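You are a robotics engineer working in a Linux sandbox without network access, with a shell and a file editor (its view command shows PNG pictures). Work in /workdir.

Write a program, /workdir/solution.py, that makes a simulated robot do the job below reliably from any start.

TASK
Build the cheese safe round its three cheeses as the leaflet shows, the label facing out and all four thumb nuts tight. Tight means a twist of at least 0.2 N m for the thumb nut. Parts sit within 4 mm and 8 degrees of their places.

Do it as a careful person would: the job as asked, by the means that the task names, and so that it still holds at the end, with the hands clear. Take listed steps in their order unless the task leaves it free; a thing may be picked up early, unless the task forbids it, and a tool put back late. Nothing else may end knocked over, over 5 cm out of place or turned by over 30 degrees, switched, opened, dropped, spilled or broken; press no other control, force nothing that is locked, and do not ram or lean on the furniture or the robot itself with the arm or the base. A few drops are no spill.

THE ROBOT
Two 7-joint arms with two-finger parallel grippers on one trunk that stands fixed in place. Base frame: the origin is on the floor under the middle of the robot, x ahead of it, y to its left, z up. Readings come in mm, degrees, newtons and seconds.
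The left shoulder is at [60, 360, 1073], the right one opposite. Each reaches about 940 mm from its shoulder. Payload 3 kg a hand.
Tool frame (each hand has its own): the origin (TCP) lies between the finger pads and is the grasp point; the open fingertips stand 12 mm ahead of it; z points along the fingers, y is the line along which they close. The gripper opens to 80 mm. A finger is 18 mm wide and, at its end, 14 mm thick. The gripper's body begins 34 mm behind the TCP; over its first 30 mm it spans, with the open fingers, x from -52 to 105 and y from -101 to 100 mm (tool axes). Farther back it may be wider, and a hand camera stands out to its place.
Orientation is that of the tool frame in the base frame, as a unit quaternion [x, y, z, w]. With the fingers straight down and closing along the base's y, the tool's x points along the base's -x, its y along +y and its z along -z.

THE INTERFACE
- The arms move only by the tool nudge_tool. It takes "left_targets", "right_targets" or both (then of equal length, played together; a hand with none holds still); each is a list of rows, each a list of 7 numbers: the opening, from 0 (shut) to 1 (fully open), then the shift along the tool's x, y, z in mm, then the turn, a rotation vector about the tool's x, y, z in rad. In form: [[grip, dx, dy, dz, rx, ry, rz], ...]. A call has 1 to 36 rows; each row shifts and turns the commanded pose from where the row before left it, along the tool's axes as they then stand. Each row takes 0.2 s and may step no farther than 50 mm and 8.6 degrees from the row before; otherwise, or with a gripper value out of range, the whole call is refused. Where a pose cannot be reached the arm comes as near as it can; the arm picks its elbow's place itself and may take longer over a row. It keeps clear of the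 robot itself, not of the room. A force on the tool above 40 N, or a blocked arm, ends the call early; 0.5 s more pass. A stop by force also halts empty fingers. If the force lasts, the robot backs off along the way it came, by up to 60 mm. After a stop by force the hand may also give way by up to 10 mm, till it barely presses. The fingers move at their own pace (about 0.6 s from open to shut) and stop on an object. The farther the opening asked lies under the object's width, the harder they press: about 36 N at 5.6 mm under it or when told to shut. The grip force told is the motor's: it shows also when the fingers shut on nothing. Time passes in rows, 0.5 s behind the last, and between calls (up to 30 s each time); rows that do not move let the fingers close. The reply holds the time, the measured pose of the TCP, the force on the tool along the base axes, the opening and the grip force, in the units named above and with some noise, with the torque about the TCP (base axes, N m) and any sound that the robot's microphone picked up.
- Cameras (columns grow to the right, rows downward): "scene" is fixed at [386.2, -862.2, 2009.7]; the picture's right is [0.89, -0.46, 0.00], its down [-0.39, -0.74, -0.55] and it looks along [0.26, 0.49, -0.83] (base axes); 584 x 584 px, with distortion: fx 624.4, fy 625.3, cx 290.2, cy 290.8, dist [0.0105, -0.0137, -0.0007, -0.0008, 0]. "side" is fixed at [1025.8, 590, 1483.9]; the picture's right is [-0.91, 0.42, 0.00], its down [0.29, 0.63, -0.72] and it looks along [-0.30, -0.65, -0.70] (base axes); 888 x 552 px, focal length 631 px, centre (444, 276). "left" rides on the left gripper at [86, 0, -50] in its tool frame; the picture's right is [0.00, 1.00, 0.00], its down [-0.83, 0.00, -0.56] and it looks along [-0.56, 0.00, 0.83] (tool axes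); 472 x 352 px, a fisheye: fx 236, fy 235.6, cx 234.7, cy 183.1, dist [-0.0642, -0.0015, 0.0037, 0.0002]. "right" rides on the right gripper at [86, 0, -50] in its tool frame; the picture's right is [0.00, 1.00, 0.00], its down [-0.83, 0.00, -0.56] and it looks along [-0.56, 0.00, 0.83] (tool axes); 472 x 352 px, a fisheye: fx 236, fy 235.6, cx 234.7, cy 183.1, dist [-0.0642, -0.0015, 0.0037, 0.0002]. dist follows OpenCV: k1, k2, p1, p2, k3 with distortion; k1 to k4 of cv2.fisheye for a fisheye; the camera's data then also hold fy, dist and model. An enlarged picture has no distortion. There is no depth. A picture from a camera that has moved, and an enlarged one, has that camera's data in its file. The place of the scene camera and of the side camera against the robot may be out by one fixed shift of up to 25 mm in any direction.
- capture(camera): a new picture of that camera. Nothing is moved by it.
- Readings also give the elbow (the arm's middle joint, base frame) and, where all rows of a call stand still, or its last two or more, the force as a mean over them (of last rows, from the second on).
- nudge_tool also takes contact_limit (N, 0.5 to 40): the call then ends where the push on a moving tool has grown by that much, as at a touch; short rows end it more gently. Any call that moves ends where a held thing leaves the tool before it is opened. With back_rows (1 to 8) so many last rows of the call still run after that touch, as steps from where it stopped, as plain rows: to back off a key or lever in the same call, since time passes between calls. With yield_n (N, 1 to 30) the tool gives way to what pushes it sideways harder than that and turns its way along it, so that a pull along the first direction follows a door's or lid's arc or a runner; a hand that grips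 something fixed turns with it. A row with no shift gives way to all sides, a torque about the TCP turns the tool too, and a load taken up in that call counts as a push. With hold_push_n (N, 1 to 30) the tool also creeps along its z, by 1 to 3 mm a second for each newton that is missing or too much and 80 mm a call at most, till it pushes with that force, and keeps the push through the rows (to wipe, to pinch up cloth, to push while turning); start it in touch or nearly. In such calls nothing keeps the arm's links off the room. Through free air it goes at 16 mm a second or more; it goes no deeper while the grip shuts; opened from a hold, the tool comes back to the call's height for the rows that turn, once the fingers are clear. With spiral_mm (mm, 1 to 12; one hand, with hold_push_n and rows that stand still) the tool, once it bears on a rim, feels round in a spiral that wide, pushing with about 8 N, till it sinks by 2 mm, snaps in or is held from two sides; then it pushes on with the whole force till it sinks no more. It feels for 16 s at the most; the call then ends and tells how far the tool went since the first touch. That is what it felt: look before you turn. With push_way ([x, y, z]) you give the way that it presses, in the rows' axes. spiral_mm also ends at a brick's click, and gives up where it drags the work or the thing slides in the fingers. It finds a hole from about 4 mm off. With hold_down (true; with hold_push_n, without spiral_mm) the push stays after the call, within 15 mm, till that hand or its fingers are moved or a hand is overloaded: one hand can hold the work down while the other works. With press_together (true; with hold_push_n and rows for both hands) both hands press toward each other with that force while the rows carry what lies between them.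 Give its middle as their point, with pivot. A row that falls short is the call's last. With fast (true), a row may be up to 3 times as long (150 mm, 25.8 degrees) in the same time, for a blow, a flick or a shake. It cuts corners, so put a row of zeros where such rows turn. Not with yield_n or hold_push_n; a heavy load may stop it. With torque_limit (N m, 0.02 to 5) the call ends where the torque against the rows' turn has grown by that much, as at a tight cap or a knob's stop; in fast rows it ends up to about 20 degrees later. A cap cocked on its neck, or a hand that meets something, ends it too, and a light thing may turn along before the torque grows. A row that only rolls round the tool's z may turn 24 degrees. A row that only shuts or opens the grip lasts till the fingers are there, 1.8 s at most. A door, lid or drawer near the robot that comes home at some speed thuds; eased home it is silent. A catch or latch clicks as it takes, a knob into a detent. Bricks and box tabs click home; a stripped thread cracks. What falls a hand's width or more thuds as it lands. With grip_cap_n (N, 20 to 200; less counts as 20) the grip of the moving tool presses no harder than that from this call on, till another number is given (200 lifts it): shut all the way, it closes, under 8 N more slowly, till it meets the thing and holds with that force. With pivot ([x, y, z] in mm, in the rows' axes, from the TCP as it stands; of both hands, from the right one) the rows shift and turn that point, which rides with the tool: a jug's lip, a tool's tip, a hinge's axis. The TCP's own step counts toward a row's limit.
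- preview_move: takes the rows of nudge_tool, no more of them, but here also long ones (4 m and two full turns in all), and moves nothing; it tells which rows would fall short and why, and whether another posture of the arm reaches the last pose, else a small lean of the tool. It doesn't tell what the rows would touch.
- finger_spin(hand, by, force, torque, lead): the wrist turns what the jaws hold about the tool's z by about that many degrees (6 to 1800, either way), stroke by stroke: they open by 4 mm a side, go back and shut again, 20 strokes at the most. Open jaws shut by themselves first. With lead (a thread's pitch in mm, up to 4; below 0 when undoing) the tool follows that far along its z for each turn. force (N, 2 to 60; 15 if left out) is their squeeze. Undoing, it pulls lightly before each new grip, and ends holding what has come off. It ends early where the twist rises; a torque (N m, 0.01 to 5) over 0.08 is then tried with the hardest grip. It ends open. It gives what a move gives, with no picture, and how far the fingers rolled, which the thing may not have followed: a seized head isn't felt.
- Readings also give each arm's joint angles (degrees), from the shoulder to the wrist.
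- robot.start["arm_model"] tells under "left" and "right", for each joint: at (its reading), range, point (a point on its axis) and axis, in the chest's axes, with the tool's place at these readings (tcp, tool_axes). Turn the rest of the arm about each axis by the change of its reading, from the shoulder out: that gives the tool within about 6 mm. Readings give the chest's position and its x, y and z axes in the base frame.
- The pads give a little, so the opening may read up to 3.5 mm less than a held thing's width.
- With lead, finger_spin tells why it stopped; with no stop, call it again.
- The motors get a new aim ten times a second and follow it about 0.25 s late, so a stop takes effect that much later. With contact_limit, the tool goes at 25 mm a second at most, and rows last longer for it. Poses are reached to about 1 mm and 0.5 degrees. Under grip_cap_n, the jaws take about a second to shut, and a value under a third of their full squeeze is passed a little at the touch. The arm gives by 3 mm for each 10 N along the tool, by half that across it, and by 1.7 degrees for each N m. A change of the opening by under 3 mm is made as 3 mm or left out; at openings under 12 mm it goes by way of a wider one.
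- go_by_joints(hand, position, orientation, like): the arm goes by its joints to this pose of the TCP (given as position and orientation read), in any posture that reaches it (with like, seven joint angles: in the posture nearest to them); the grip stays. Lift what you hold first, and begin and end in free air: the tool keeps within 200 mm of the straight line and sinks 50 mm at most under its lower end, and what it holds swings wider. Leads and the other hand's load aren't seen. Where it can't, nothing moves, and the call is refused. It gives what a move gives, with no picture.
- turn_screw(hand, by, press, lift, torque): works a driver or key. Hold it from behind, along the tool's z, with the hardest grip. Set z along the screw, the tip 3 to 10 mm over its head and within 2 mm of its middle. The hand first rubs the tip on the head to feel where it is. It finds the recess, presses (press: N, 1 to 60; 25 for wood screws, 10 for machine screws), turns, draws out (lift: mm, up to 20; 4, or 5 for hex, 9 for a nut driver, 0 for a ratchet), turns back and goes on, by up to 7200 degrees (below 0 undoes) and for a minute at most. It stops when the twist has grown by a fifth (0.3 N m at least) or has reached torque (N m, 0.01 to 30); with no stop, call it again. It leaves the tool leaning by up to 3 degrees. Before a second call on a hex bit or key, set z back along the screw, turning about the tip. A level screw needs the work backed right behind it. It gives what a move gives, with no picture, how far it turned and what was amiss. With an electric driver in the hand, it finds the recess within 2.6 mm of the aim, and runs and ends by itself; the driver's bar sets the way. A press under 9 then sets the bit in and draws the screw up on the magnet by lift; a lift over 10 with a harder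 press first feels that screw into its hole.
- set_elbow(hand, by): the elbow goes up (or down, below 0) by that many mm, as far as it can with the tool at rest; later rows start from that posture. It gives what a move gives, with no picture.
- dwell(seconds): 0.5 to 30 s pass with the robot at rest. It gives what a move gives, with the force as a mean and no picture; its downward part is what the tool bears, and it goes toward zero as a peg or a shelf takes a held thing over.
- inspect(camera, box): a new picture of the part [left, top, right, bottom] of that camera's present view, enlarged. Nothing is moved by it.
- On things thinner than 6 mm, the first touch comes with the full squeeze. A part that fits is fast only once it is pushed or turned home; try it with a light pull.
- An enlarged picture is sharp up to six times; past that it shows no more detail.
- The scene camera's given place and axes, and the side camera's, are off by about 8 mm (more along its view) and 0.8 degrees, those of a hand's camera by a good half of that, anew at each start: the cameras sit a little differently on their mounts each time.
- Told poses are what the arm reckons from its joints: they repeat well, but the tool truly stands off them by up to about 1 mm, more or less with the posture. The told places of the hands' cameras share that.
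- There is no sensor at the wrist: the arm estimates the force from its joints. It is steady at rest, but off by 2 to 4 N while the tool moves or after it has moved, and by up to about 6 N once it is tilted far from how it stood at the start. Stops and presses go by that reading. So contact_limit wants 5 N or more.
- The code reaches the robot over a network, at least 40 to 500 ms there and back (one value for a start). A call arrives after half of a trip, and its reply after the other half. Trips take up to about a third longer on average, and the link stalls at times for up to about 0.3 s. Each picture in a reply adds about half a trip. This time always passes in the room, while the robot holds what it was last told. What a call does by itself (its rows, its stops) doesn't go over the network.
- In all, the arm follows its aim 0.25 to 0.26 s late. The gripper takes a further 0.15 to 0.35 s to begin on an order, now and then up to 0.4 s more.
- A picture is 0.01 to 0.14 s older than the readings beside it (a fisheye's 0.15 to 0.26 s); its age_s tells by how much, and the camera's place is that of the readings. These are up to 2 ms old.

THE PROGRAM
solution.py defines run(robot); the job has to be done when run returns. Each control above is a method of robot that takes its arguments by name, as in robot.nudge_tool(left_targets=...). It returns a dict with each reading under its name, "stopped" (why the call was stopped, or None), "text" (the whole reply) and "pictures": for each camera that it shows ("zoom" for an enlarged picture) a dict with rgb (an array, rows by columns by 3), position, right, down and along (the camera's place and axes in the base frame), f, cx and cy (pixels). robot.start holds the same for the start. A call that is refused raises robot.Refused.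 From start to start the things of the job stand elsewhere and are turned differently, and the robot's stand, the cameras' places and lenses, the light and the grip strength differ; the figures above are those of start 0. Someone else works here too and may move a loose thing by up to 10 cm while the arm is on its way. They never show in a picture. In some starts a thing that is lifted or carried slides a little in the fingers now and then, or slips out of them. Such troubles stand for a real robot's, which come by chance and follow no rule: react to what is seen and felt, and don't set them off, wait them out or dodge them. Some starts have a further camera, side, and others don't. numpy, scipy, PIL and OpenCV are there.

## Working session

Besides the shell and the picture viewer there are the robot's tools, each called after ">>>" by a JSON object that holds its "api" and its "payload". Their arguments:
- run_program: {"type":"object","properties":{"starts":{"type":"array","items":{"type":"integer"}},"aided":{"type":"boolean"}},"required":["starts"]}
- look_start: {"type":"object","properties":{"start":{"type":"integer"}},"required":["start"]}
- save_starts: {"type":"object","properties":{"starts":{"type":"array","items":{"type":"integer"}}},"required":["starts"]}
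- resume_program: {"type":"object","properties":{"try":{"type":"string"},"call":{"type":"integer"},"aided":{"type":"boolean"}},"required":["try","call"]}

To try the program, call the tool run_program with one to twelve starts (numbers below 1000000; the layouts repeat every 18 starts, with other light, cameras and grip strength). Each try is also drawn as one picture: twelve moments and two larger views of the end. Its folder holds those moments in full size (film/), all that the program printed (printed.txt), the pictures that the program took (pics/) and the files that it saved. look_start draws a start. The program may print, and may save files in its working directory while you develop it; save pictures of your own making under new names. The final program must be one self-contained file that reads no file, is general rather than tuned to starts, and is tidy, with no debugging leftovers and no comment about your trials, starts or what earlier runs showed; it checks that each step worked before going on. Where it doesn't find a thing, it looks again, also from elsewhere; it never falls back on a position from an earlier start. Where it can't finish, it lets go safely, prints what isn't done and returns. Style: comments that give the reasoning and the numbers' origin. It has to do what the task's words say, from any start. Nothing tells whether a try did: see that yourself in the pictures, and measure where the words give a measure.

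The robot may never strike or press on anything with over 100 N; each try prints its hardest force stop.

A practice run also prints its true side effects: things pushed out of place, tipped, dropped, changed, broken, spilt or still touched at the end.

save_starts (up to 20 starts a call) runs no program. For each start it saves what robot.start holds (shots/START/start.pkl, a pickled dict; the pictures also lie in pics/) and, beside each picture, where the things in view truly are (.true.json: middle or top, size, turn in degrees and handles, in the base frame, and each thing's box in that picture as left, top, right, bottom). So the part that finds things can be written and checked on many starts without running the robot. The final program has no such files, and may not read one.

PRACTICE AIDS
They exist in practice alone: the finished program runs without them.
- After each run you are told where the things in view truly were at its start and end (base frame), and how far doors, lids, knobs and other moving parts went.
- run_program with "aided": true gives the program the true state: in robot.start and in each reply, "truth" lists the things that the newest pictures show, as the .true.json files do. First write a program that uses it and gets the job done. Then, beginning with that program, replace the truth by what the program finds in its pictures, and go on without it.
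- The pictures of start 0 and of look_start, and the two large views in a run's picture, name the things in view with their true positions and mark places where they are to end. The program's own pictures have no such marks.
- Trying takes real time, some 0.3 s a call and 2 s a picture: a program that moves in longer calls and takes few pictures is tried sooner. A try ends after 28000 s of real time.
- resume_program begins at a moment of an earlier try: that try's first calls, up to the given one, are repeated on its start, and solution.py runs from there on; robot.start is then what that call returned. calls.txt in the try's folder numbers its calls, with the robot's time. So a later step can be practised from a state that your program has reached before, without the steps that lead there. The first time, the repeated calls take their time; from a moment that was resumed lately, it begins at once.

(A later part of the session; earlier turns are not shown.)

```bash
cd /workdir && cat dev/geo.py dev/shapes.py
```

```text
from functools import partial

import cv2
import numpy as np
from scipy.sparse import coo_matrix
from scipy.sparse.csgraph import dijkstra
from scipy.spatial import cKDTree
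from scipy.spatial.transform import Rotation

# ----------------------------------------------------------------------------
# Poses: 4 x 4 matrices in the base frame, mm
# ----------------------------------------------------------------------------

UP = np.array([0.0, 0.0, 1.0])


def frame(position=(0, 0, 0), axes=np.eye(3)):
    pose = np.eye(4)
    pose[:3, :3], pose[:3, 3] = axes, position
    return pose


def turn(axis, degrees):
    return frame(axes=Rotation.from_euler(axis, degrees, degrees=True).as_matrix())


def shift(x=0.0, y=0.0, z=0.0):
    return frame((x, y, z))


def placed(x, y, z, yaw):
    return shift(x, y, z) @ turn("z", yaw)


def from_step(step):
    """The pose of a small step: three shifts, then a rotation vector."""
    return frame(step[:3], Rotation.from_rotvec(step[3:]).as_matrix())


def to_step(pose):
    return np.r_[pose[:3, 3], Rotation.from_matrix(pose[:3, :3]).as_rotvec()]


def inverse(pose):
    return frame(-pose[:3, :3].T @ pose[:3, 3], pose[:3, :3].T)


def apply(pose, points):
    return np.asarray(points, float) @ pose[:3, :3].T + pose[:3, 3]


def wrap(degrees):
    return (degrees + 180.0) % 360.0 - 180.0


def yaw_of(pose):
    return float(np.degrees(np.arctan2(pose[1, 0], pose[0, 0])))


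def tilt_of(pose):
    return float(np.degrees(np.arccos(np.clip(pose[2, 2], -1, 1))))


def gap(a, b):
    """Distance (mm) and angle (degrees) between two poses."""
    step = to_step(inverse(a) @ b)
    return float(np.linalg.norm(step[:3])), float(np.degrees(np.linalg.norm(step[3:])))


def between(a, b, share):
    return a @ from_step(share * to_step(inverse(a) @ b))


def corners(low, high):
    return np.array([[x, y, z] for x in (low[0], high[0]) for y in (low[1], high[1])
                     for z in (low[2], high[2])], float)


# ----------------------------------------------------------------------------
# The parts. Sizes are measured from enlarged pictures; each part's origin is
# the middle of its underside.
# ----------------------------------------------------------------------------

TABLE = 740.0                       # height of the table top
TABLE_AREA = ((550, -750), (990, 550))   # its usable part; the leaflet stands behind
FLOOR, DECK, ROD_TOP = 14.0, 20.0, 166.0  # base: recess and sockets, top face, rod tips
RODS = [(95, 70), (-95, 70), (95, -70), (-95, -70)]
POST_HEIGHT, PANEL_HEIGHT, SLAT_TOP = 130.0, 123.0, 10.8
EAVES = FLOOR + POST_HEIGHT         # the roof lies on the posts
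SLATE_TOP, STAND_FLOOR = 8.0, 8.0   # what the cheeses and the panels stand on at first


def outline(points, z):
    return [((*a, z), (*b, z)) for a, b in zip(points, points[1:] + points[:1])]


def rectangle(half_x, half_y, z, at=(0, 0)):
    return outline([(at[0] + sx * half_x, at[1] + sy * half_y)
                    for sx, sy in ((-1, -1), (1, -1), (1, 1), (-1, 1))], z)


def circle(radius, z, at=(0, 0)):
    angles = np.arange(16) * np.pi / 8
    return outline([(at[0] + radius * np.cos(a), at[1] + radius * np.sin(a)) for a in angles], z)


def block(half_x, half_y, low, high, at=(0, 0)):
    return (at[0] - half_x, at[1] - half_y, low), (at[0] + half_x, at[1] + half_y, high)


def uprights(points, low, high):
    return [((*p, low), (*p, high)) for p in points]


def block_edges(half_x, half_y, low, high, at=(0, 0)):
    foot = rectangle(half_x, half_y, low, at)
    return foot + rectangle(half_x, half_y, high, at) + uprights([a[:2] for a, _ in foot], low, high)


def along_edges(edges, spacing):
    """Points on the edges, with the edges' directions there."""
    points, directions = [np.zeros((0, 3))], [np.zeros((0, 3))]
    for a, b in np.array(edges, float):
        length = np.linalg.norm(b - a)
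        count = max(1, round(length / spacing))
        points.append(a + np.outer((np.arange(count) + 0.5) / count, b - a))
        directions.append(np.tile((b - a) / length, (count, 1)))
    return np.vstack(points), np.vstack(directions)


def lattice(low, high, spacing):
    ticks = [np.linspace(a, b, int(np.ceil((b - a) / spacing)) + 1) for a, b in zip(low, high)]
    return np.stack(np.meshgrid(*ticks, indexing="ij"), -1).reshape(-1, len(ticks))


def skin_of(boxes, spacing=7.0):
    """Points on the faces of boxes; they stand for them in clearance checks."""
    points = []
    for low, high in boxes:
        inner = lattice(low, high, spacing)
        points.append(inner[(np.isclose(inner, low) | np.isclose(inner, high)).any(1)])
    return np.vstack(points)


class Shape:
    """Boxes hide things and are in the way, edges are what a picture shows.
    Rounds are turned bodies (x, y, [(radius, z), ...]), seen by their outline.
    `face_edges` lie on a thin part's faces and run together when it is seen edge-on.
    `top` is the height of the face seen from above, `bore` the radius kept
    clear of its dark middle, `period` the turn after which it looks the same."""

    def __init__(self, boxes=(), edges=(), rounds=(), face_edges=(), spacing=5.0,
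                 top=None, colour=None, bore=0.0, period=180):
        self.boxes = np.array(boxes, float).reshape(-1, 2, 3)
        self.points, self.directions = along_edges(edges, spacing)
        self.on_faces = along_edges(face_edges, spacing)
        self.spacing, self.top, self.colour, self.bore, self.period = spacing, top, colour, bore, period
        angles = np.arange(40) * np.pi / 20
        self.rounds = [np.array([(x + r * np.cos(a), y + r * np.sin(a), z)
                                 for r, z in profile for a in angles]) for x, y, profile in rounds]
        around = [(body.min(0), body.max(0)) for body in self.rounds]
        self.bulk = np.array(list(self.boxes) + around)
        self.low, self.high = self.bulk[:, 0].min(0), self.bulk[:, 1].max(0)
        self.skin = skin_of(self.bulk)

    def seen_from(self, eye):
        """Edge points and directions for an eye at this place of the shape's frame."""
        points, directions = [self.points], [self.directions]
        if abs(eye[1]) > 25:
            points.append(self.on_faces[0])
            directions.append(self.on_faces[1])
        for body in self.rounds:
            rays = body - eye
            ahead = rays.mean(0) / np.linalg.norm(rays.mean(0))
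            across = np.linalg.svd(ahead[None])[2][1:]
            flat = rays @ across.T / np.maximum(rays @ ahead, 1.0)[:, None]
            rim = body[cv2.convexHull((1000 * flat).astype(np.float32), returnPoints=False)[:, 0]]
            more = along_edges(list(zip(rim, np.roll(rim, -1, 0))), self.spacing)
            points.append(more[0])
            directions.append(more[1])
        return np.vstack(points), np.vstack(directions)


def base_shape():
    """A board's foot is lost in its shadow, so only the top's edges count."""
    edges = rectangle(118, 93, DECK) + rectangle(87.25, 46.35, DECK)
    for rod in RODS:
        edges += rectangle(13.9, 13.9, DECK, rod)
    rods = [(*rod, [(2.7, FLOOR), (2.8, ROD_TOP - 1), (2, ROD_TOP)]) for rod in RODS]
    return Shape([block(118, 93, 0, DECK)], edges, rods, top=DECK, colour="wood")


def rack_shape():
    boxes = [block(78, 45, 0, SLAT_TOP)]
    edges = [((-76, y, SLAT_TOP), (76, y, SLAT_TOP))
             for slat in range(6) for y in (15.4 * slat - 45, 15.4 * slat - 32)]
    for end in (-82, 82):
        boxes.append(block(4, 45, 0, 28, (end, 0)))
        edges += block_edges(3.85, 44.85, 0, 27.7, (end, 0))    # the bars' edges are eased
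    return Shape(boxes, edges, top=SLAT_TOP, colour="pale wood")


def post_shape():
    """The grooves, 8 wide and 6 deep, lie in the +x and +y faces."""
    section = [(-13, -13), (13, -13), (13, -4), (7, -4), (7, 4), (13, 4),
               (13, 13), (4, 13), (4, 7), (-4, 7), (-4, 13), (-13, 13)]
    edges = outline(section, POST_HEIGHT) + circle(4.05, POST_HEIGHT) + outline(section, 0)
    edges += uprights([p for p in section if 13 in np.abs(p)], 0, POST_HEIGHT)
    pieces = [(-13, -13, 7, 7), (7, -13, 13, -4), (-13, 7, -4, 13), (4, 4, 13, 13)]
    boxes = [((a, b, 0), (c, d, POST_HEIGHT)) for a, b, c, d in pieces]
    return Shape(boxes, edges, spacing=2.5, top=POST_HEIGHT, colour="wood", bore=6.0, period=360)


def panel_shape(half, colour):
    """A frame 6 thick with rails of 14 and stiles of 20; the gauze hides nothing."""
    boxes = [block(half, 3, 0, 14), block(half, 3, 109, PANEL_HEIGHT),
             block(10, 3, 14, 109, (10 - half, 0)), block(10, 3, 14, 109, (half - 10, 0))]
    # Edge-on, as in the hand, only the corners and the top rail's joint tell where it is: more points there.
    marks = [((x, y - 0.25, z), (x, y + 0.25, z))
             for x in (-half, half) for z in (0, 109, PANEL_HEIGHT) for y in np.linspace(-1.8, 1.8, 7)]
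    return Shape(boxes, block_edges(half, 3, 0, PANEL_HEIGHT) + marks, face_edges=block_edges(half - 20, 3, 14, 109),
                 spacing=4.0, top=PANEL_HEIGHT, colour=colour)


def roof_shape():
    edges = rectangle(118, 93, 10)
    for rod in RODS:
        edges += circle(4.0, 10, rod)
    return Shape([block(118, 93, 0, 10), block(45, 8, 10, 34)], edges, top=10.0, colour="wood")


def turned_shape(profile, top, colour):
    return Shape(rounds=[(0, 0, profile)], spacing=2.0, top=top, colour=colour)


SHAPES = {
    "base": base_shape(),
    "rack": rack_shape(),
    "post": post_shape(),
    "roof": roof_shape(),
    "long panel": panel_shape(87, "cream"),
    "short panel": panel_shape(62, "cream"),
    "labelled panel": panel_shape(87, "blue"),
    "nut": turned_shape([(12.4, 0), (12.5, 13), (10.4, 16), (6, 17.6), (1, 18)], 13.0, "brass"),
    "goat cheese": turned_shape([(18.5, 0), (21.3, 3), (22.4, 10), (22.4, 18), (21, 27), (18, 30.5)], 20.0, "white"),
    "washed cheese": turned_shape([(19, 0), (21.3, 3), (22, 10), (22, 24), (21, 33), (18, 36)], 22.0, "orange"),
    "ashed cheese": turned_shape([(20, 0), (22, 3), (21.5, 8), (13.5, 44), (10, 47.5)], 22.0, "grey"),
    "slate": Shape([block(115, 35, 0, SLATE_TOP)], rectangle(115, 35, SLATE_TOP), top=SLATE_TOP, colour="dark"),
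    "stand": Shape([block(53, 34, 0, 32)]),     # the piece of the stand under one panel
    "rod tip": Shape(rounds=[(0, 0, [(2.9, -11), (2.9, -1), (2, 0)])], spacing=1.0),
}


class Part:
    """A thing with its pose: in the base frame, or in the tool frame of the hand that holds it."""

    def __init__(self, kind, pose, hand=None, shape=None):
        self.kind, self.pose, self.hand = kind, pose, hand
        self.shape = shape or SHAPES[kind]
        self.seat = None        # its pose on the base, once it is built in

    @property
    def place(self):
        return self.pose[:3, 3]


def hand_boxes(opening):
    """The gripper in its tool frame: fingertips, fingers, body, wrist, a box
    on its back, and the camera on its stalk."""
    boxes = [block(24, 102, -48, -34), block(35, 104, -160, -48), block(46, 46, -250, -95),
             ((-52, -17, -100), (-24, 17, -40)), ((24, -6, -105), (85, 6, -56)), ((74, -13, -80), (110, 13, -39))]
    for side in (-1, 1):
        boxes.append(block(9, 7, -6, 12, (0, side * (opening / 2 + 7))))
        boxes.append(block(10.5, 10, -20, -6, (0, side * (opening / 2 + 11))))
        boxes.append(block(10.5, 13, -34, -20, (0, side * (opening / 2 + 14))))
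    return np.array(boxes, float)
```

```bash
cd /workdir && cat dev/vision.py dev/finder.py
```

```text
# ----------------------------------------------------------------------------
# Pictures, and fitting the parts' edges to them
# ----------------------------------------------------------------------------

def nominal_mount():
    """The hand camera's frame (right, down, along) in the tool frame."""
    c, s = np.cos(np.radians(34.2)), np.sin(np.radians(34.2))
    return frame((86, 0, -50), np.array([[0, 1, 0], [-c, 0, -s], [-s, 0, c]]).T)


def spread(x, y, z, rx, ry, rz):
    """Standard deviations of a step, given in mm and degrees."""
    return np.r_[x, y, z, np.radians([rx, ry, rz])]


# How far a pose may be from the guess. A standing thing is free in its plane;
# a held one can sink and swing between the pads (tool axes).
STANDING = spread(10, 10, 0.3, 0.1, 0.1, 10)
STANDING_ROUND = spread(10, 10, 0.3, 0.1, 0.1, 0.01)
LYING = spread(10, 10, 10, 3, 3, 3)
GRIPPED = spread(0.4, 0.5, 4, 0.4, 5, 0.4)
SWUNG = spread(0.1, 0.5, 0.1, 0.4, 5, 0.4)
SEATED = spread(3, 3, 3, 1, 1, 3)
GRIPPED_ROUND = spread(2, 0.7, 3, 0.5, 3, 0.01)
HELD_OUT = spread(10, 1.5, 6, 0.7, 5, 0.7)      # a panel in the other hand, in its own axes
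UNBOUND = spread(20, 20, 10, 2, 2, 10)
MOUNT_ERROR = spread(5, 5, 5, 0.6, 0.6, 0.6)        # as the robot's description gives it
ARM_ERROR = spread(0.3, 0.3, 0.3, 0.06, 0.06, 0.06)  # told against true pose, view by view


def told_pose(picture):
    return frame(picture["position"], np.column_stack([picture["right"], picture["down"], picture["along"]]))


class Camera:
    def __init__(self, hand, picture, tool):
        self.hand = hand
        self.lens = {key: value for key, value in picture.items() if key != "rgb"}
        self.told_mount = inverse(tool) @ told_pose(picture)
        self.mount = nominal_mount()    # the true one, once calibrated
        self.table_tone = None      # the table's colour in it, as a white balance


def to_pixels(lens, points):
    """Project points that are given in the camera's frame."""
    x, y, z = points.T
    if lens.get("model") == "fisheye":
        radius = np.maximum(np.hypot(x, y), 1e-9)
        angle = np.minimum(np.arctan2(radius, z), 1.6)
        scale = angle * np.polyval(np.r_[np.array(lens["dist"])[::-1], 1.0], angle ** 2) / radius
    else:
        scale = 1 / np.maximum(z, 1e-3)
    return np.column_stack([lens["cx"] + lens["f"] * scale * x,
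                            lens["cy"] + lens.get("fy", lens["f"]) * scale * y])


def blocked(eye, points, boxes):
    """Which lines of sight from the eye to the points pass through one of the boxes?"""
    if not len(boxes) or not len(points):
        return np.zeros(len(points), bool)
    rays = points - eye
    rays = np.where(np.abs(rays) < 1e-9, 1e-9, rays)[:, None]
    a, b = (boxes[:, 0] - eye) / rays, (boxes[:, 1] - eye) / rays
    enter, leave = np.minimum(a, b).max(2), np.maximum(a, b).min(2)
    return ((enter < leave) & (enter < 1) & (leave > 0)).any(1)


def grown(boxes, by):
    return boxes + np.array([[-by], [by]])


class View:
    """One picture of a hand camera. The arm creeps by half a millimetre after
    a move, so the tool's pose is taken from the picture's own data."""

    def __init__(self, picture, camera, opening):
        self.lens = {key: value for key, value in picture.items() if key != "rgb"}
        self.rgb = cv2.GaussianBlur(picture["rgb"].astype(np.float32), (0, 0), 0.7)
        self.camera, self.tool = camera, told_pose(picture) @ inverse(camera.told_mount)
        self.error = np.eye(4)      # how far the tool truly stood off its told pose
        boxes = hand_boxes(opening)
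        self.fingers = grown(np.r_[boxes[:1], boxes[6:]], 1.0)

    def eye(self):
        return self.tool @ self.error @ self.camera.mount

    def seen_pose(self, part):
        """The part's pose in the camera's frame."""
        if part.hand == self.camera.hand:
            return inverse(self.camera.mount) @ part.pose
        return inverse(self.eye()) @ part.pose

    def shows(self, points):
        """Which points (camera frame) lie in the picture and clear of the hand?"""
        pixels = to_pixels(self.lens, points)
        height, width = self.rgb.shape[:2]
        good = (points[:, 2] > 5) & (pixels > 3).all(1) & (pixels < (width - 4, height - 4)).all(1)
        # The lens gives a round picture, 60 degrees to each side.
        good &= points[:, 2] > np.cos(np.radians(57)) * np.linalg.norm(points, axis=1)
        mount = self.camera.mount
        good[good] = ~blocked(mount[:3, 3], apply(mount, points[good]), self.fingers)
        return good

    def usable(self, pixels):
        """Which pixels show the room rather than the hand or the lens's black corners?"""
        mask = np.zeros(self.rgb.shape[:2], np.uint8)
        mask[3:-3, 3:-3] = 1
        if self.lens.get("model") == "fisheye":
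            rows, columns = np.indices(mask.shape)
            mask &= np.hypot(columns - self.lens["cx"], rows - self.lens["cy"]) < 0.93 * self.lens["f"]
        for low, high in self.fingers:
            seen = apply(inverse(self.camera.mount), lattice(low, high, 12))
            outline = to_pixels(self.lens, seen[seen[:, 2] > 8]).astype(np.int32)
            cv2.fillConvexPoly(mask, cv2.convexHull(outline), 0)
        pixels = pixels.astype(np.float32)
        return cv2.remap(mask, pixels[..., 0], pixels[..., 1], cv2.INTER_NEAREST)

    def colours(self, pixels):
        pixels = np.asarray(pixels, np.float32)
        return cv2.remap(self.rgb, pixels[..., 0], pixels[..., 1], cv2.INTER_LINEAR,
                         borderMode=cv2.BORDER_REPLICATE)


def step_jacobian(points, gradients):
    """How gradient . point changes with a small step of the points' frame."""
    return np.hstack([gradients, np.cross(points, gradients)])


class Trace:
    """The edge points of one part that one view can show, and how strong an
    edge the picture has at each distance across them."""

    def __init__(self, view, part, others, reach):
        self.view, self.part = view, part
        pose = view.seen_pose(part)
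        eye = inverse(pose)[:3, 3]
        points, directions = part.shape.seen_from(eye)
        keep = view.shows(apply(pose, points))
        keep[keep] = ~blocked(eye, points[keep], grown(part.shape.boxes, -0.35))
        for other in others:
            if other is not part and keep.any():
                into = inverse(view.seen_pose(other))
                keep[keep] = ~blocked(into[:3, 3], apply(into @ pose, points[keep]), other.shape.bulk)
        rays = points - eye
        keep &= np.linalg.norm(np.cross(rays, directions), axis=1) > 0.2 * np.linalg.norm(rays, axis=1)
        self.points, directions = points[keep], directions[keep]
        self.count = len(self.points)
        if not self.count:
            return
        seen = apply(pose, self.points)
        self.pixels = to_pixels(view.lens, seen)
        tangents = to_pixels(view.lens, apply(pose, self.points + 0.1 * directions)) - self.pixels
        tangents /= np.linalg.norm(tangents, axis=1)[:, None]
        self.normals = tangents[:, ::-1] * (1, -1)
        self.scale = view.lens["f"] / np.linalg.norm(seen, axis=1)      # pixels per mm
        width = int(min(reach * np.median(self.scale), 90)) + 3
        self.pitch = 0.5 if width < 25 else 1.0
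        offsets = np.arange(-width, width + 0.1, self.pitch)
        across = self.pixels[:, None] + offsets[None, :, None] * self.normals[:, None]
        profile = sum(view.colours(across + k * tangents[:, None]) for k in (-1.5, 0, 1.5)) / 3
        # Contrast per pixel against the brightness there, so that shade and exposure don't count.
        change = np.linalg.norm(profile[:, 2:] - profile[:, :-2], axis=2) / (2 * self.pitch)
        self.strength = change / (np.linalg.norm(profile[:, 1:-1], axis=2) + 30)
        self.offsets = offsets[1:-1]

    def pick_edges(self, reach):
        """Take the likeliest edge within about `reach` mm of each point."""
        s, rows = self.strength, np.arange(self.count)
        peak = np.zeros_like(s)
        peak[:, 1:-1] = (s[:, 1:-1] >= s[:, 2:]) & (s[:, 1:-1] > s[:, :-2])
        self.window = np.maximum(reach * self.scale, 1.5)
        nearness = np.exp(-(self.offsets / self.window[:, None]) ** 2)
        best = np.argmax(peak * np.sqrt(s) * nearness, 1).clip(1, s.shape[1] - 2)
        before, at, after = s[rows, best - 1], s[rows, best], s[rows, best + 1]
        offset = self.offsets[best] + 0.5 * self.pitch * (before - after) / np.minimum(before - 2 * at + after, -1e-9)
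        self.weight = peak[rows, best] * np.clip((at - 0.008) / 0.03, 0, 1)
        self.found = self.pixels + offset.clip(-99, 99)[:, None] * self.normals

    def linearise(self):
        """Misfit in pixels, and its change with steps of the part, the mount and the tool."""
        view, part = self.view, self.part
        pose = view.seen_pose(part)
        seen = apply(pose, self.points)
        pixels = to_pixels(view.lens, seen)
        gradients = np.column_stack([((to_pixels(view.lens, seen + 0.01 * axis) - pixels) * self.normals).sum(1)
                                     for axis in np.eye(3)]) / 0.01
        mount = view.camera.mount
        in_tool = step_jacobian(apply(mount, seen), gradients @ mount[:3, :3].T)
        if part.hand == view.camera.hand:
            by_part, by_tool = in_tool, 0 * in_tool
        else:
            by_part, by_tool = step_jacobian(self.points, gradients @ pose[:3, :3]), -in_tool
        misfit = ((pixels - self.found) * self.normals).sum(1)
        return misfit, by_part, -step_jacobian(seen, gradients), by_tool


def stepped(part, pose, step):
    """Steps of a held part are taken in the tool's axes, those of others in their own."""
    return from_step(step) @ pose if part.hand else pose @ from_step(step)


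def solve(traces, priors, calibrate=False):
    """Robust least squares over the parts' poses, each view's arm error and,
    on request, the cameras' mounts. priors: {part: (guess, spread)}."""
    views = list(dict.fromkeys(t.view for t in traces))
    cameras = list(dict.fromkeys(v.camera for v in views)) if calibrate else []
    from_several_places = any(gap(view.tool, views[0].tool)[0] > 3 for view in views)
    unknowns = list(priors) + (views if from_several_places else []) + cameras
    slot = {u: slice(6 * i, 6 * i + 6) for i, u in enumerate(unknowns)}
    for _ in range(4):
        normal, right = np.zeros((6 * len(unknowns),) * 2), np.zeros(6 * len(unknowns))
        for unknown, s in slot.items():
            if unknown in priors:
                guess, sigma = priors[unknown]
                off = unknown.pose @ inverse(guess) if unknown.hand else inverse(guess) @ unknown.pose
            elif unknown in views:
                off, sigma = unknown.error, ARM_ERROR
            else:
                off, sigma = inverse(nominal_mount()) @ unknown.mount, MOUNT_ERROR
            normal[s, s] += np.diag(sigma ** -2)
            right[s] -= to_step(off) / sigma ** 2
        for trace in traces:
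            misfit, *jacobians = trace.linearise()
            # Neighbouring points share their errors, so each counts as rather uncertain.
            noise = np.hypot(0.5, 0.4 * trace.scale)
            weight = trace.weight / (noise ** 2 * (1 + (2.5 * misfit / trace.window) ** 2) ** 2)
            blocks = [(slot[u], j) for u, j in zip((trace.part, trace.view.camera, trace.view), jacobians) if u in slot]
            for s, j in blocks:
                right[s] -= j.T @ (weight * misfit)
                for t, k in blocks:
                    normal[s, t] += j.T @ (weight[:, None] * k)
        step = np.linalg.solve(normal, right)
        for unknown, s in slot.items():
            if unknown in priors:
                unknown.pose = stepped(unknown, unknown.pose, step[s])
            elif unknown in views:
                unknown.error = unknown.error @ from_step(step[s])
            else:
                unknown.mount = unknown.mount @ from_step(step[s])


def traces_of(views, parts, others, reach):
    traces = [Trace(view, part, others, 2 * reach) for view in views for part in parts]
    traces = [t for t in traces if t.count >= 8]
    for trace in traces:
        trace.pick_edges(reach)
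    return traces


def snap(part, views, others, sigma, reach):
    """Try a grid of steps in the part's three freest directions and take the
    one that lays most of its edges on edges of the pictures."""
    traces = traces_of(views, [part], others, reach)
    if not traces:
        return
    by_part = [t.linearise()[1] for t in traces]
    motion = np.sqrt(np.mean(np.vstack([j / t.scale[:, None] for j, t in zip(by_part, traces)]) ** 2, 0))
    free = np.argsort(-motion * sigma)[:3]
    limit = np.minimum(0.7 * reach / np.maximum(motion[free], 1e-9), 2.5 * sigma[free])
    counts = np.clip(np.ceil(9 * limit * motion[free] / (0.7 * reach)), 0, 9).astype(int)
    grid = np.stack(np.meshgrid(*[np.linspace(-m, m, 2 * n + 1) for m, n in zip(limit, counts)]), -1).reshape(-1, 3)
    score, total = np.zeros(len(grid)), 0
    for trace, jacobian in zip(traces, by_part):
        some = slice(None, None, 1 + trace.count // 250)
        blur = max(1, int(0.1 * reach * np.median(trace.scale) / trace.pitch))
        strength = trace.strength[some] / (trace.strength[some] + 0.04)
        strength = cv2.blur(cv2.dilate(strength, np.ones((1, 2 * (blur // 2) + 1))), (2 * blur + 1, 1))
        index = (grid @ jacobian[some][:, free].T - trace.offsets[0]) / trace.pitch
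        index = np.rint(index).astype(int).clip(0, strength.shape[1] - 1)
        score += strength[np.arange(len(strength)), index].sum(1)
        total += len(strength)
    step = np.zeros(6)
    step[free] = grid[np.argmax(score / total - 0.01 * ((grid / limit) ** 2).sum(1))]
    part.pose = stepped(part, part.pose, step)


def support(traces, part):
    """The share of the part's visible edge points that lie on an edge of the pictures."""
    hits = [t.weight * (np.abs(t.linearise()[0]) < np.maximum(0.5 * t.scale, 0.7)) for t in traces if t.part is part]
    return float(np.mean(np.concatenate(hits))) if hits else 0.0


def fit(views, freedoms, others=(), reach=6.0, widths=(1.5, 0.8, 0.6)):
    """Fit parts ({part: spread}) that lie within `reach` mm of their poses. Returns each part's support."""
    others = list(dict.fromkeys([*others, *freedoms]))
    priors = {part: (part.pose, sigma) for part, sigma in freedoms.items()}
    for part, sigma in freedoms.items():
        for width in (reach, reach / 3):
            if width >= 2:
                snap(part, views, others, sigma, width)
    for width in widths:
        traces = traces_of(views, freedoms, others, width)
        solve(traces, priors)
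    return {part: support(traces, part) for part in freedoms}


def fit_held(view, part, sigma, others):
    """Fit a part in the fingers. It may have sunk and swung since the last look, so several
    guesses are tried; the one that it hasn't moved wins a close call. Returns the support."""
    last, best, most = part.pose, part.pose, 0.0
    for swing in (0, -2, 2, -4, 4, -6, 6, -9, 9):
        for sink in np.arange(0, 2 * sigma[2], 3.5):
            part.pose = shift(z=sink) @ turn("y", swing) @ last
            found = fit([view], {part: sigma}, others, reach=0, widths=(2.5, 1.2, 0.6))[part]
            if found > most + 0.02:
                best, most = part.pose, found
        if most > 0.93:
            break
    part.pose = best
    return most


# ----------------------------------------------------------------------------
# Finding parts whose places are not known
# ----------------------------------------------------------------------------

# Tone and its spread for each material, measured against the table's tone in
# the same camera, which cancels that camera's colour cast and brightness.
COLOURS = {
    "table": ((0.0, 0.0, 0.0), (0.07, 0.07, 0.9)),
    "wood": ((0.35, -0.19, -0.03), (0.07, 0.1, 0.4)),
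    "pale wood": ((0.27, -0.07, 0.36), (0.08, 0.09, 0.4)),
    "cream": ((0.14, 0.11, 0.47), (0.08, 0.08, 0.35)),
    "blue": ((-0.15, 0.31, 0.0), (0.13, 0.15, 0.5)),
    "brass": ((0.32, -0.85, 0.0), (0.2, 0.4, 0.9)),
    "white": ((0.12, 0.19, 0.62), (0.09, 0.1, 0.3)),
    "grey": ((0.11, 0.21, -0.05), (0.07, 0.08, 0.3)),
    "orange": ((0.45, -0.36, 0.26), (0.09, 0.11, 0.3)),
    "dark": ((0.11, 0.24, -0.6), (0.08, 0.1, 0.35)),
}


def tone(rgb):
    """Red against green, blue against green, and green, as logarithms."""
    red, green, blue = np.moveaxis(np.log(rgb + 4), -1, 0)
    return np.stack([red - green, blue - green, green], -1)


def learn_table_tone(view):
    """The table's tone is the commonest one where the table lies in the picture."""
    seen = apply(inverse(view.eye()), lattice((*TABLE_AREA[0], TABLE), (*TABLE_AREA[1], TABLE), 12))
    tones = tone(view.colours(to_pixels(view.lens, seen[view.shows(seen)])[None])[0])
    alike = np.linalg.norm(tones[:, None, :2] - tones[None, ::10, :2], axis=2) < 0.04
    view.camera.table_tone = np.median(tones[alike[:, alike.sum(0).argmax()]], 0)


def likeness(view, rgb, colour):
    middle, width = COLOURS[colour]
    # In a bright picture the colour's red may lie beyond what the sensor can show.
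    red, blue, green = view.camera.table_tone + middle
    expected = tone(np.minimum(np.exp(green + np.array([red, 0, blue])) - 4, 245))
    return np.exp(-0.5 * (((tone(rgb) - expected) / width) ** 2).sum(-1))


def colour_share(views, points, colour, others=()):
    """How much the points show this colour, over the views in which nothing hides them; None if none does."""
    values = []
    for view in views:
        eye = view.eye()
        seen = apply(inverse(eye), points)
        keep = view.shows(seen)
        for other in others:
            into = inverse(eye @ view.seen_pose(other))
            keep &= ~blocked(apply(into, eye[:3, 3]), apply(into, points), other.shape.bulk)
        if keep.any():
            values.append(likeness(view, view.colours(to_pixels(view.lens, seen[keep])[None])[0], colour))
    return float(np.concatenate(values).mean()) if values else None


class Overhead:
    """All views laid onto one level plane. What lies in that plane agrees
    between them; what lies above or below it smears."""

    def __init__(self, views, height, low, high, pitch, colour):
        xs, ys = np.arange(low[0], high[0], pitch), np.arange(low[1], high[1], pitch)
        self.grid = np.stack(np.meshgrid(xs, ys, height, indexing="ij"), -1)[:, :, 0]
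        size = self.grid.shape[:2]
        total, self.colour, self.edges = np.full(size, 1e-9), np.zeros(size), np.zeros((8, *size))
        for view in views:
            seen = apply(inverse(view.eye()), self.grid.reshape(-1, 3))
            pixels = to_pixels(view.lens, seen).reshape(*size, 2)
            distance = np.linalg.norm(seen, axis=1).reshape(size)
            # Near and steep views count most.
            weight = view.usable(pixels) * (seen[:, 2].reshape(size) > 5) * (view.eye()[2, 3] - height) / distance ** 4
            weight *= view.lens["f"] * 1e6
            if weight.max() <= 0:
                continue
            rgb = view.colours(pixels)
            shades = cv2.GaussianBlur(np.log(rgb + 15), (0, 0), 0.7)
            by_x, by_y = np.gradient(shades, axis=(0, 1))
            for k, angle in enumerate(np.arange(8) * np.pi / 8):
                across = np.linalg.norm(by_x * np.cos(angle) + by_y * np.sin(angle), axis=2)
                along = np.linalg.norm(by_y * np.cos(angle) - by_x * np.sin(angle), axis=2)
                strength = np.maximum(across - along, 0)
                self.edges[k] += weight * cv2.dilate(strength / (strength + 0.06), np.ones((2, 2)))
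            self.colour += weight * np.sqrt(likeness(view, rgb, colour))
            total += weight
        self.colour, self.edges = (self.colour / total) ** 2, self.edges / total


def top_face(shape, attitude):
    """Height, inner points, rim points and rim headings of the face that a part shows from above."""
    height = shape.top + attitude[2, 3]
    if not len(shape.boxes):
        headings = np.arange(24) * np.pi / 12
        rim = shape.high[0] * np.column_stack([np.cos(headings), np.sin(headings)])
        return height, np.vstack([0.7 * rim, 0.35 * rim[::2]]), rim, headings
    points, directions = apply(attitude, shape.points), shape.directions @ attitude[:3, :3].T
    inner = apply(attitude, skin_of(grown(shape.boxes, -2.0), 4.0))
    if tilt_of(attitude) > 1:
        height = points[:, 2].max()
    inner = inner[np.abs(inner[:, 2] + 2 - height) < 0.5, :2]
    inner = inner[np.linalg.norm(inner, axis=1) >= shape.bore]
    level = np.flatnonzero((np.abs(points[:, 2] - height) < 0.5) & (np.abs(directions[:, 2]) < 0.1))
    level = level[::1 + len(level) // 120]
    headings = np.arctan2(directions[level, 1], directions[level, 0]) + np.pi / 2
    return height, inner[np.linspace(0, len(inner) - 1, 41).astype(int)], points[level, :2], headings


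def candidates(views, shape, low, high, count, attitude=np.eye(4)):
    """Likely poses within an area, best first: the part's colour inside its top
    face, edges along that face's rim, and other colours round it and in its bore."""
    height, inner, rim, headings = top_face(shape, attitude)
    half = np.abs(rim).max(0)
    radius, pitch = np.linalg.norm(half), 3.0 if half.min() > 30 else 2.0
    ring = along_edges(rectangle(*(half + 7), 0), half.sum() / 8)[0][:, :2]
    border = int((radius + 12) / pitch) + 1
    plane = Overhead(views, TABLE + height, np.subtract(low, border * pitch), np.add(high, border * pitch),
                     pitch, shape.colour)
    width = plane.colour.shape[1]
    colour, edges = plane.colour.ravel(), plane.edges.reshape(8, -1)
    core = 2 * int(half.min() / pitch) + 1
    cells = np.argwhere(cv2.blur(plane.colour, (core, core))[border:-border, border:-border] > 0.15) + border
    cells = cells @ (width, 1)
    yaws = np.arange(0, shape.period, min(np.degrees(2 * pitch / radius), 10)) if len(shape.boxes) else [0.0]
    hollow = 1 - colour[cells] if shape.bore and tilt_of(attitude) < 1 else 1.0

    def at(points, yaw, among):
        return among[:, None] + np.rint(points @ turn("z", yaw)[:2, :2].T / pitch).astype(int) @ (width, 1)

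    scores = np.zeros((len(yaws), len(cells)))
    for row, yaw in zip(scores, yaws):
        filled = hollow * colour[at(inner, yaw, cells)].mean(1) * (1 - 0.8 * colour[at(ring, yaw, cells)].mean(1))
        best = np.argsort(-filled)[:1500]
        bins = np.rint((headings + np.radians(yaw)) * 8 / np.pi).astype(int) % 8
        row[best] = filled[best] * edges[bins, at(rim, yaw, cells[best])].mean(1) ** 2
    poses, places = [], plane.grid.reshape(-1, 3)[cells, :2]
    while len(poses) < count and scores.size and scores.max() > 0.003:
        row, column = np.unravel_index(scores.argmax(), scores.shape)
        pose = placed(*places[column], TABLE, yaws[row])
        poses.append(pose @ attitude)
        scores[:, (np.abs((places - places[column]) @ pose[:2, :2]) < 0.8 * half + 8).all(1)] = 0
    return poses


def nearest_turn(pose, yaw, period):
    """The same placing of a part that repeats every `period` degrees, turned as near to `yaw` as it can be."""
    return pose @ turn("z", period * round(wrap(yaw - yaw_of(pose)) / period))


def sighting(view, part):
    """The edges of a board in the view of a camera that may sit far off its told place."""
    best, best_support = None, 0.72
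    # A camera that sits higher or lower sees the board smaller or larger.
    for lift in (0, -6, 6, -12, 12, -18, 18):
        for pose in candidates([view], part.shape, part.place[:2] - 50, part.place[:2] + 50, 1, shift(z=lift)):
            seen = Part(part.kind, nearest_turn(pose, yaw_of(part.pose), 180))
            found = fit([view], {seen: UNBOUND}, reach=6, widths=(3, 2, 1.2, 0.8, 0.6))[seen]
            if found > best_support:
                best, best_support = traces_of([view], [seen], [], 0.6)[0], found
                best.part = part
        if best_support > 0.86:
            break
    return best


def calibrate(traces):
    """Find how the cameras sit on the hands from sightings of the base and the
    roof. Returns the sightings that agree with each other."""
    traces = list(traces)
    while traces:
        priors = {t.part: (t.part.pose, STANDING) for t in traces}
        for window in (300, 30, 3):
            for trace in traces:
                trace.window = window
            solve(traces, priors, calibrate=True)
        worst = max(traces, key=lambda t: np.linalg.norm(t.view.error[:3, 3]))
        if np.linalg.norm(worst.view.error[:3, 3]) < 1.0:    # the arm itself errs by up to 1 mm
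            break
        traces.remove(worst)
    return traces
```

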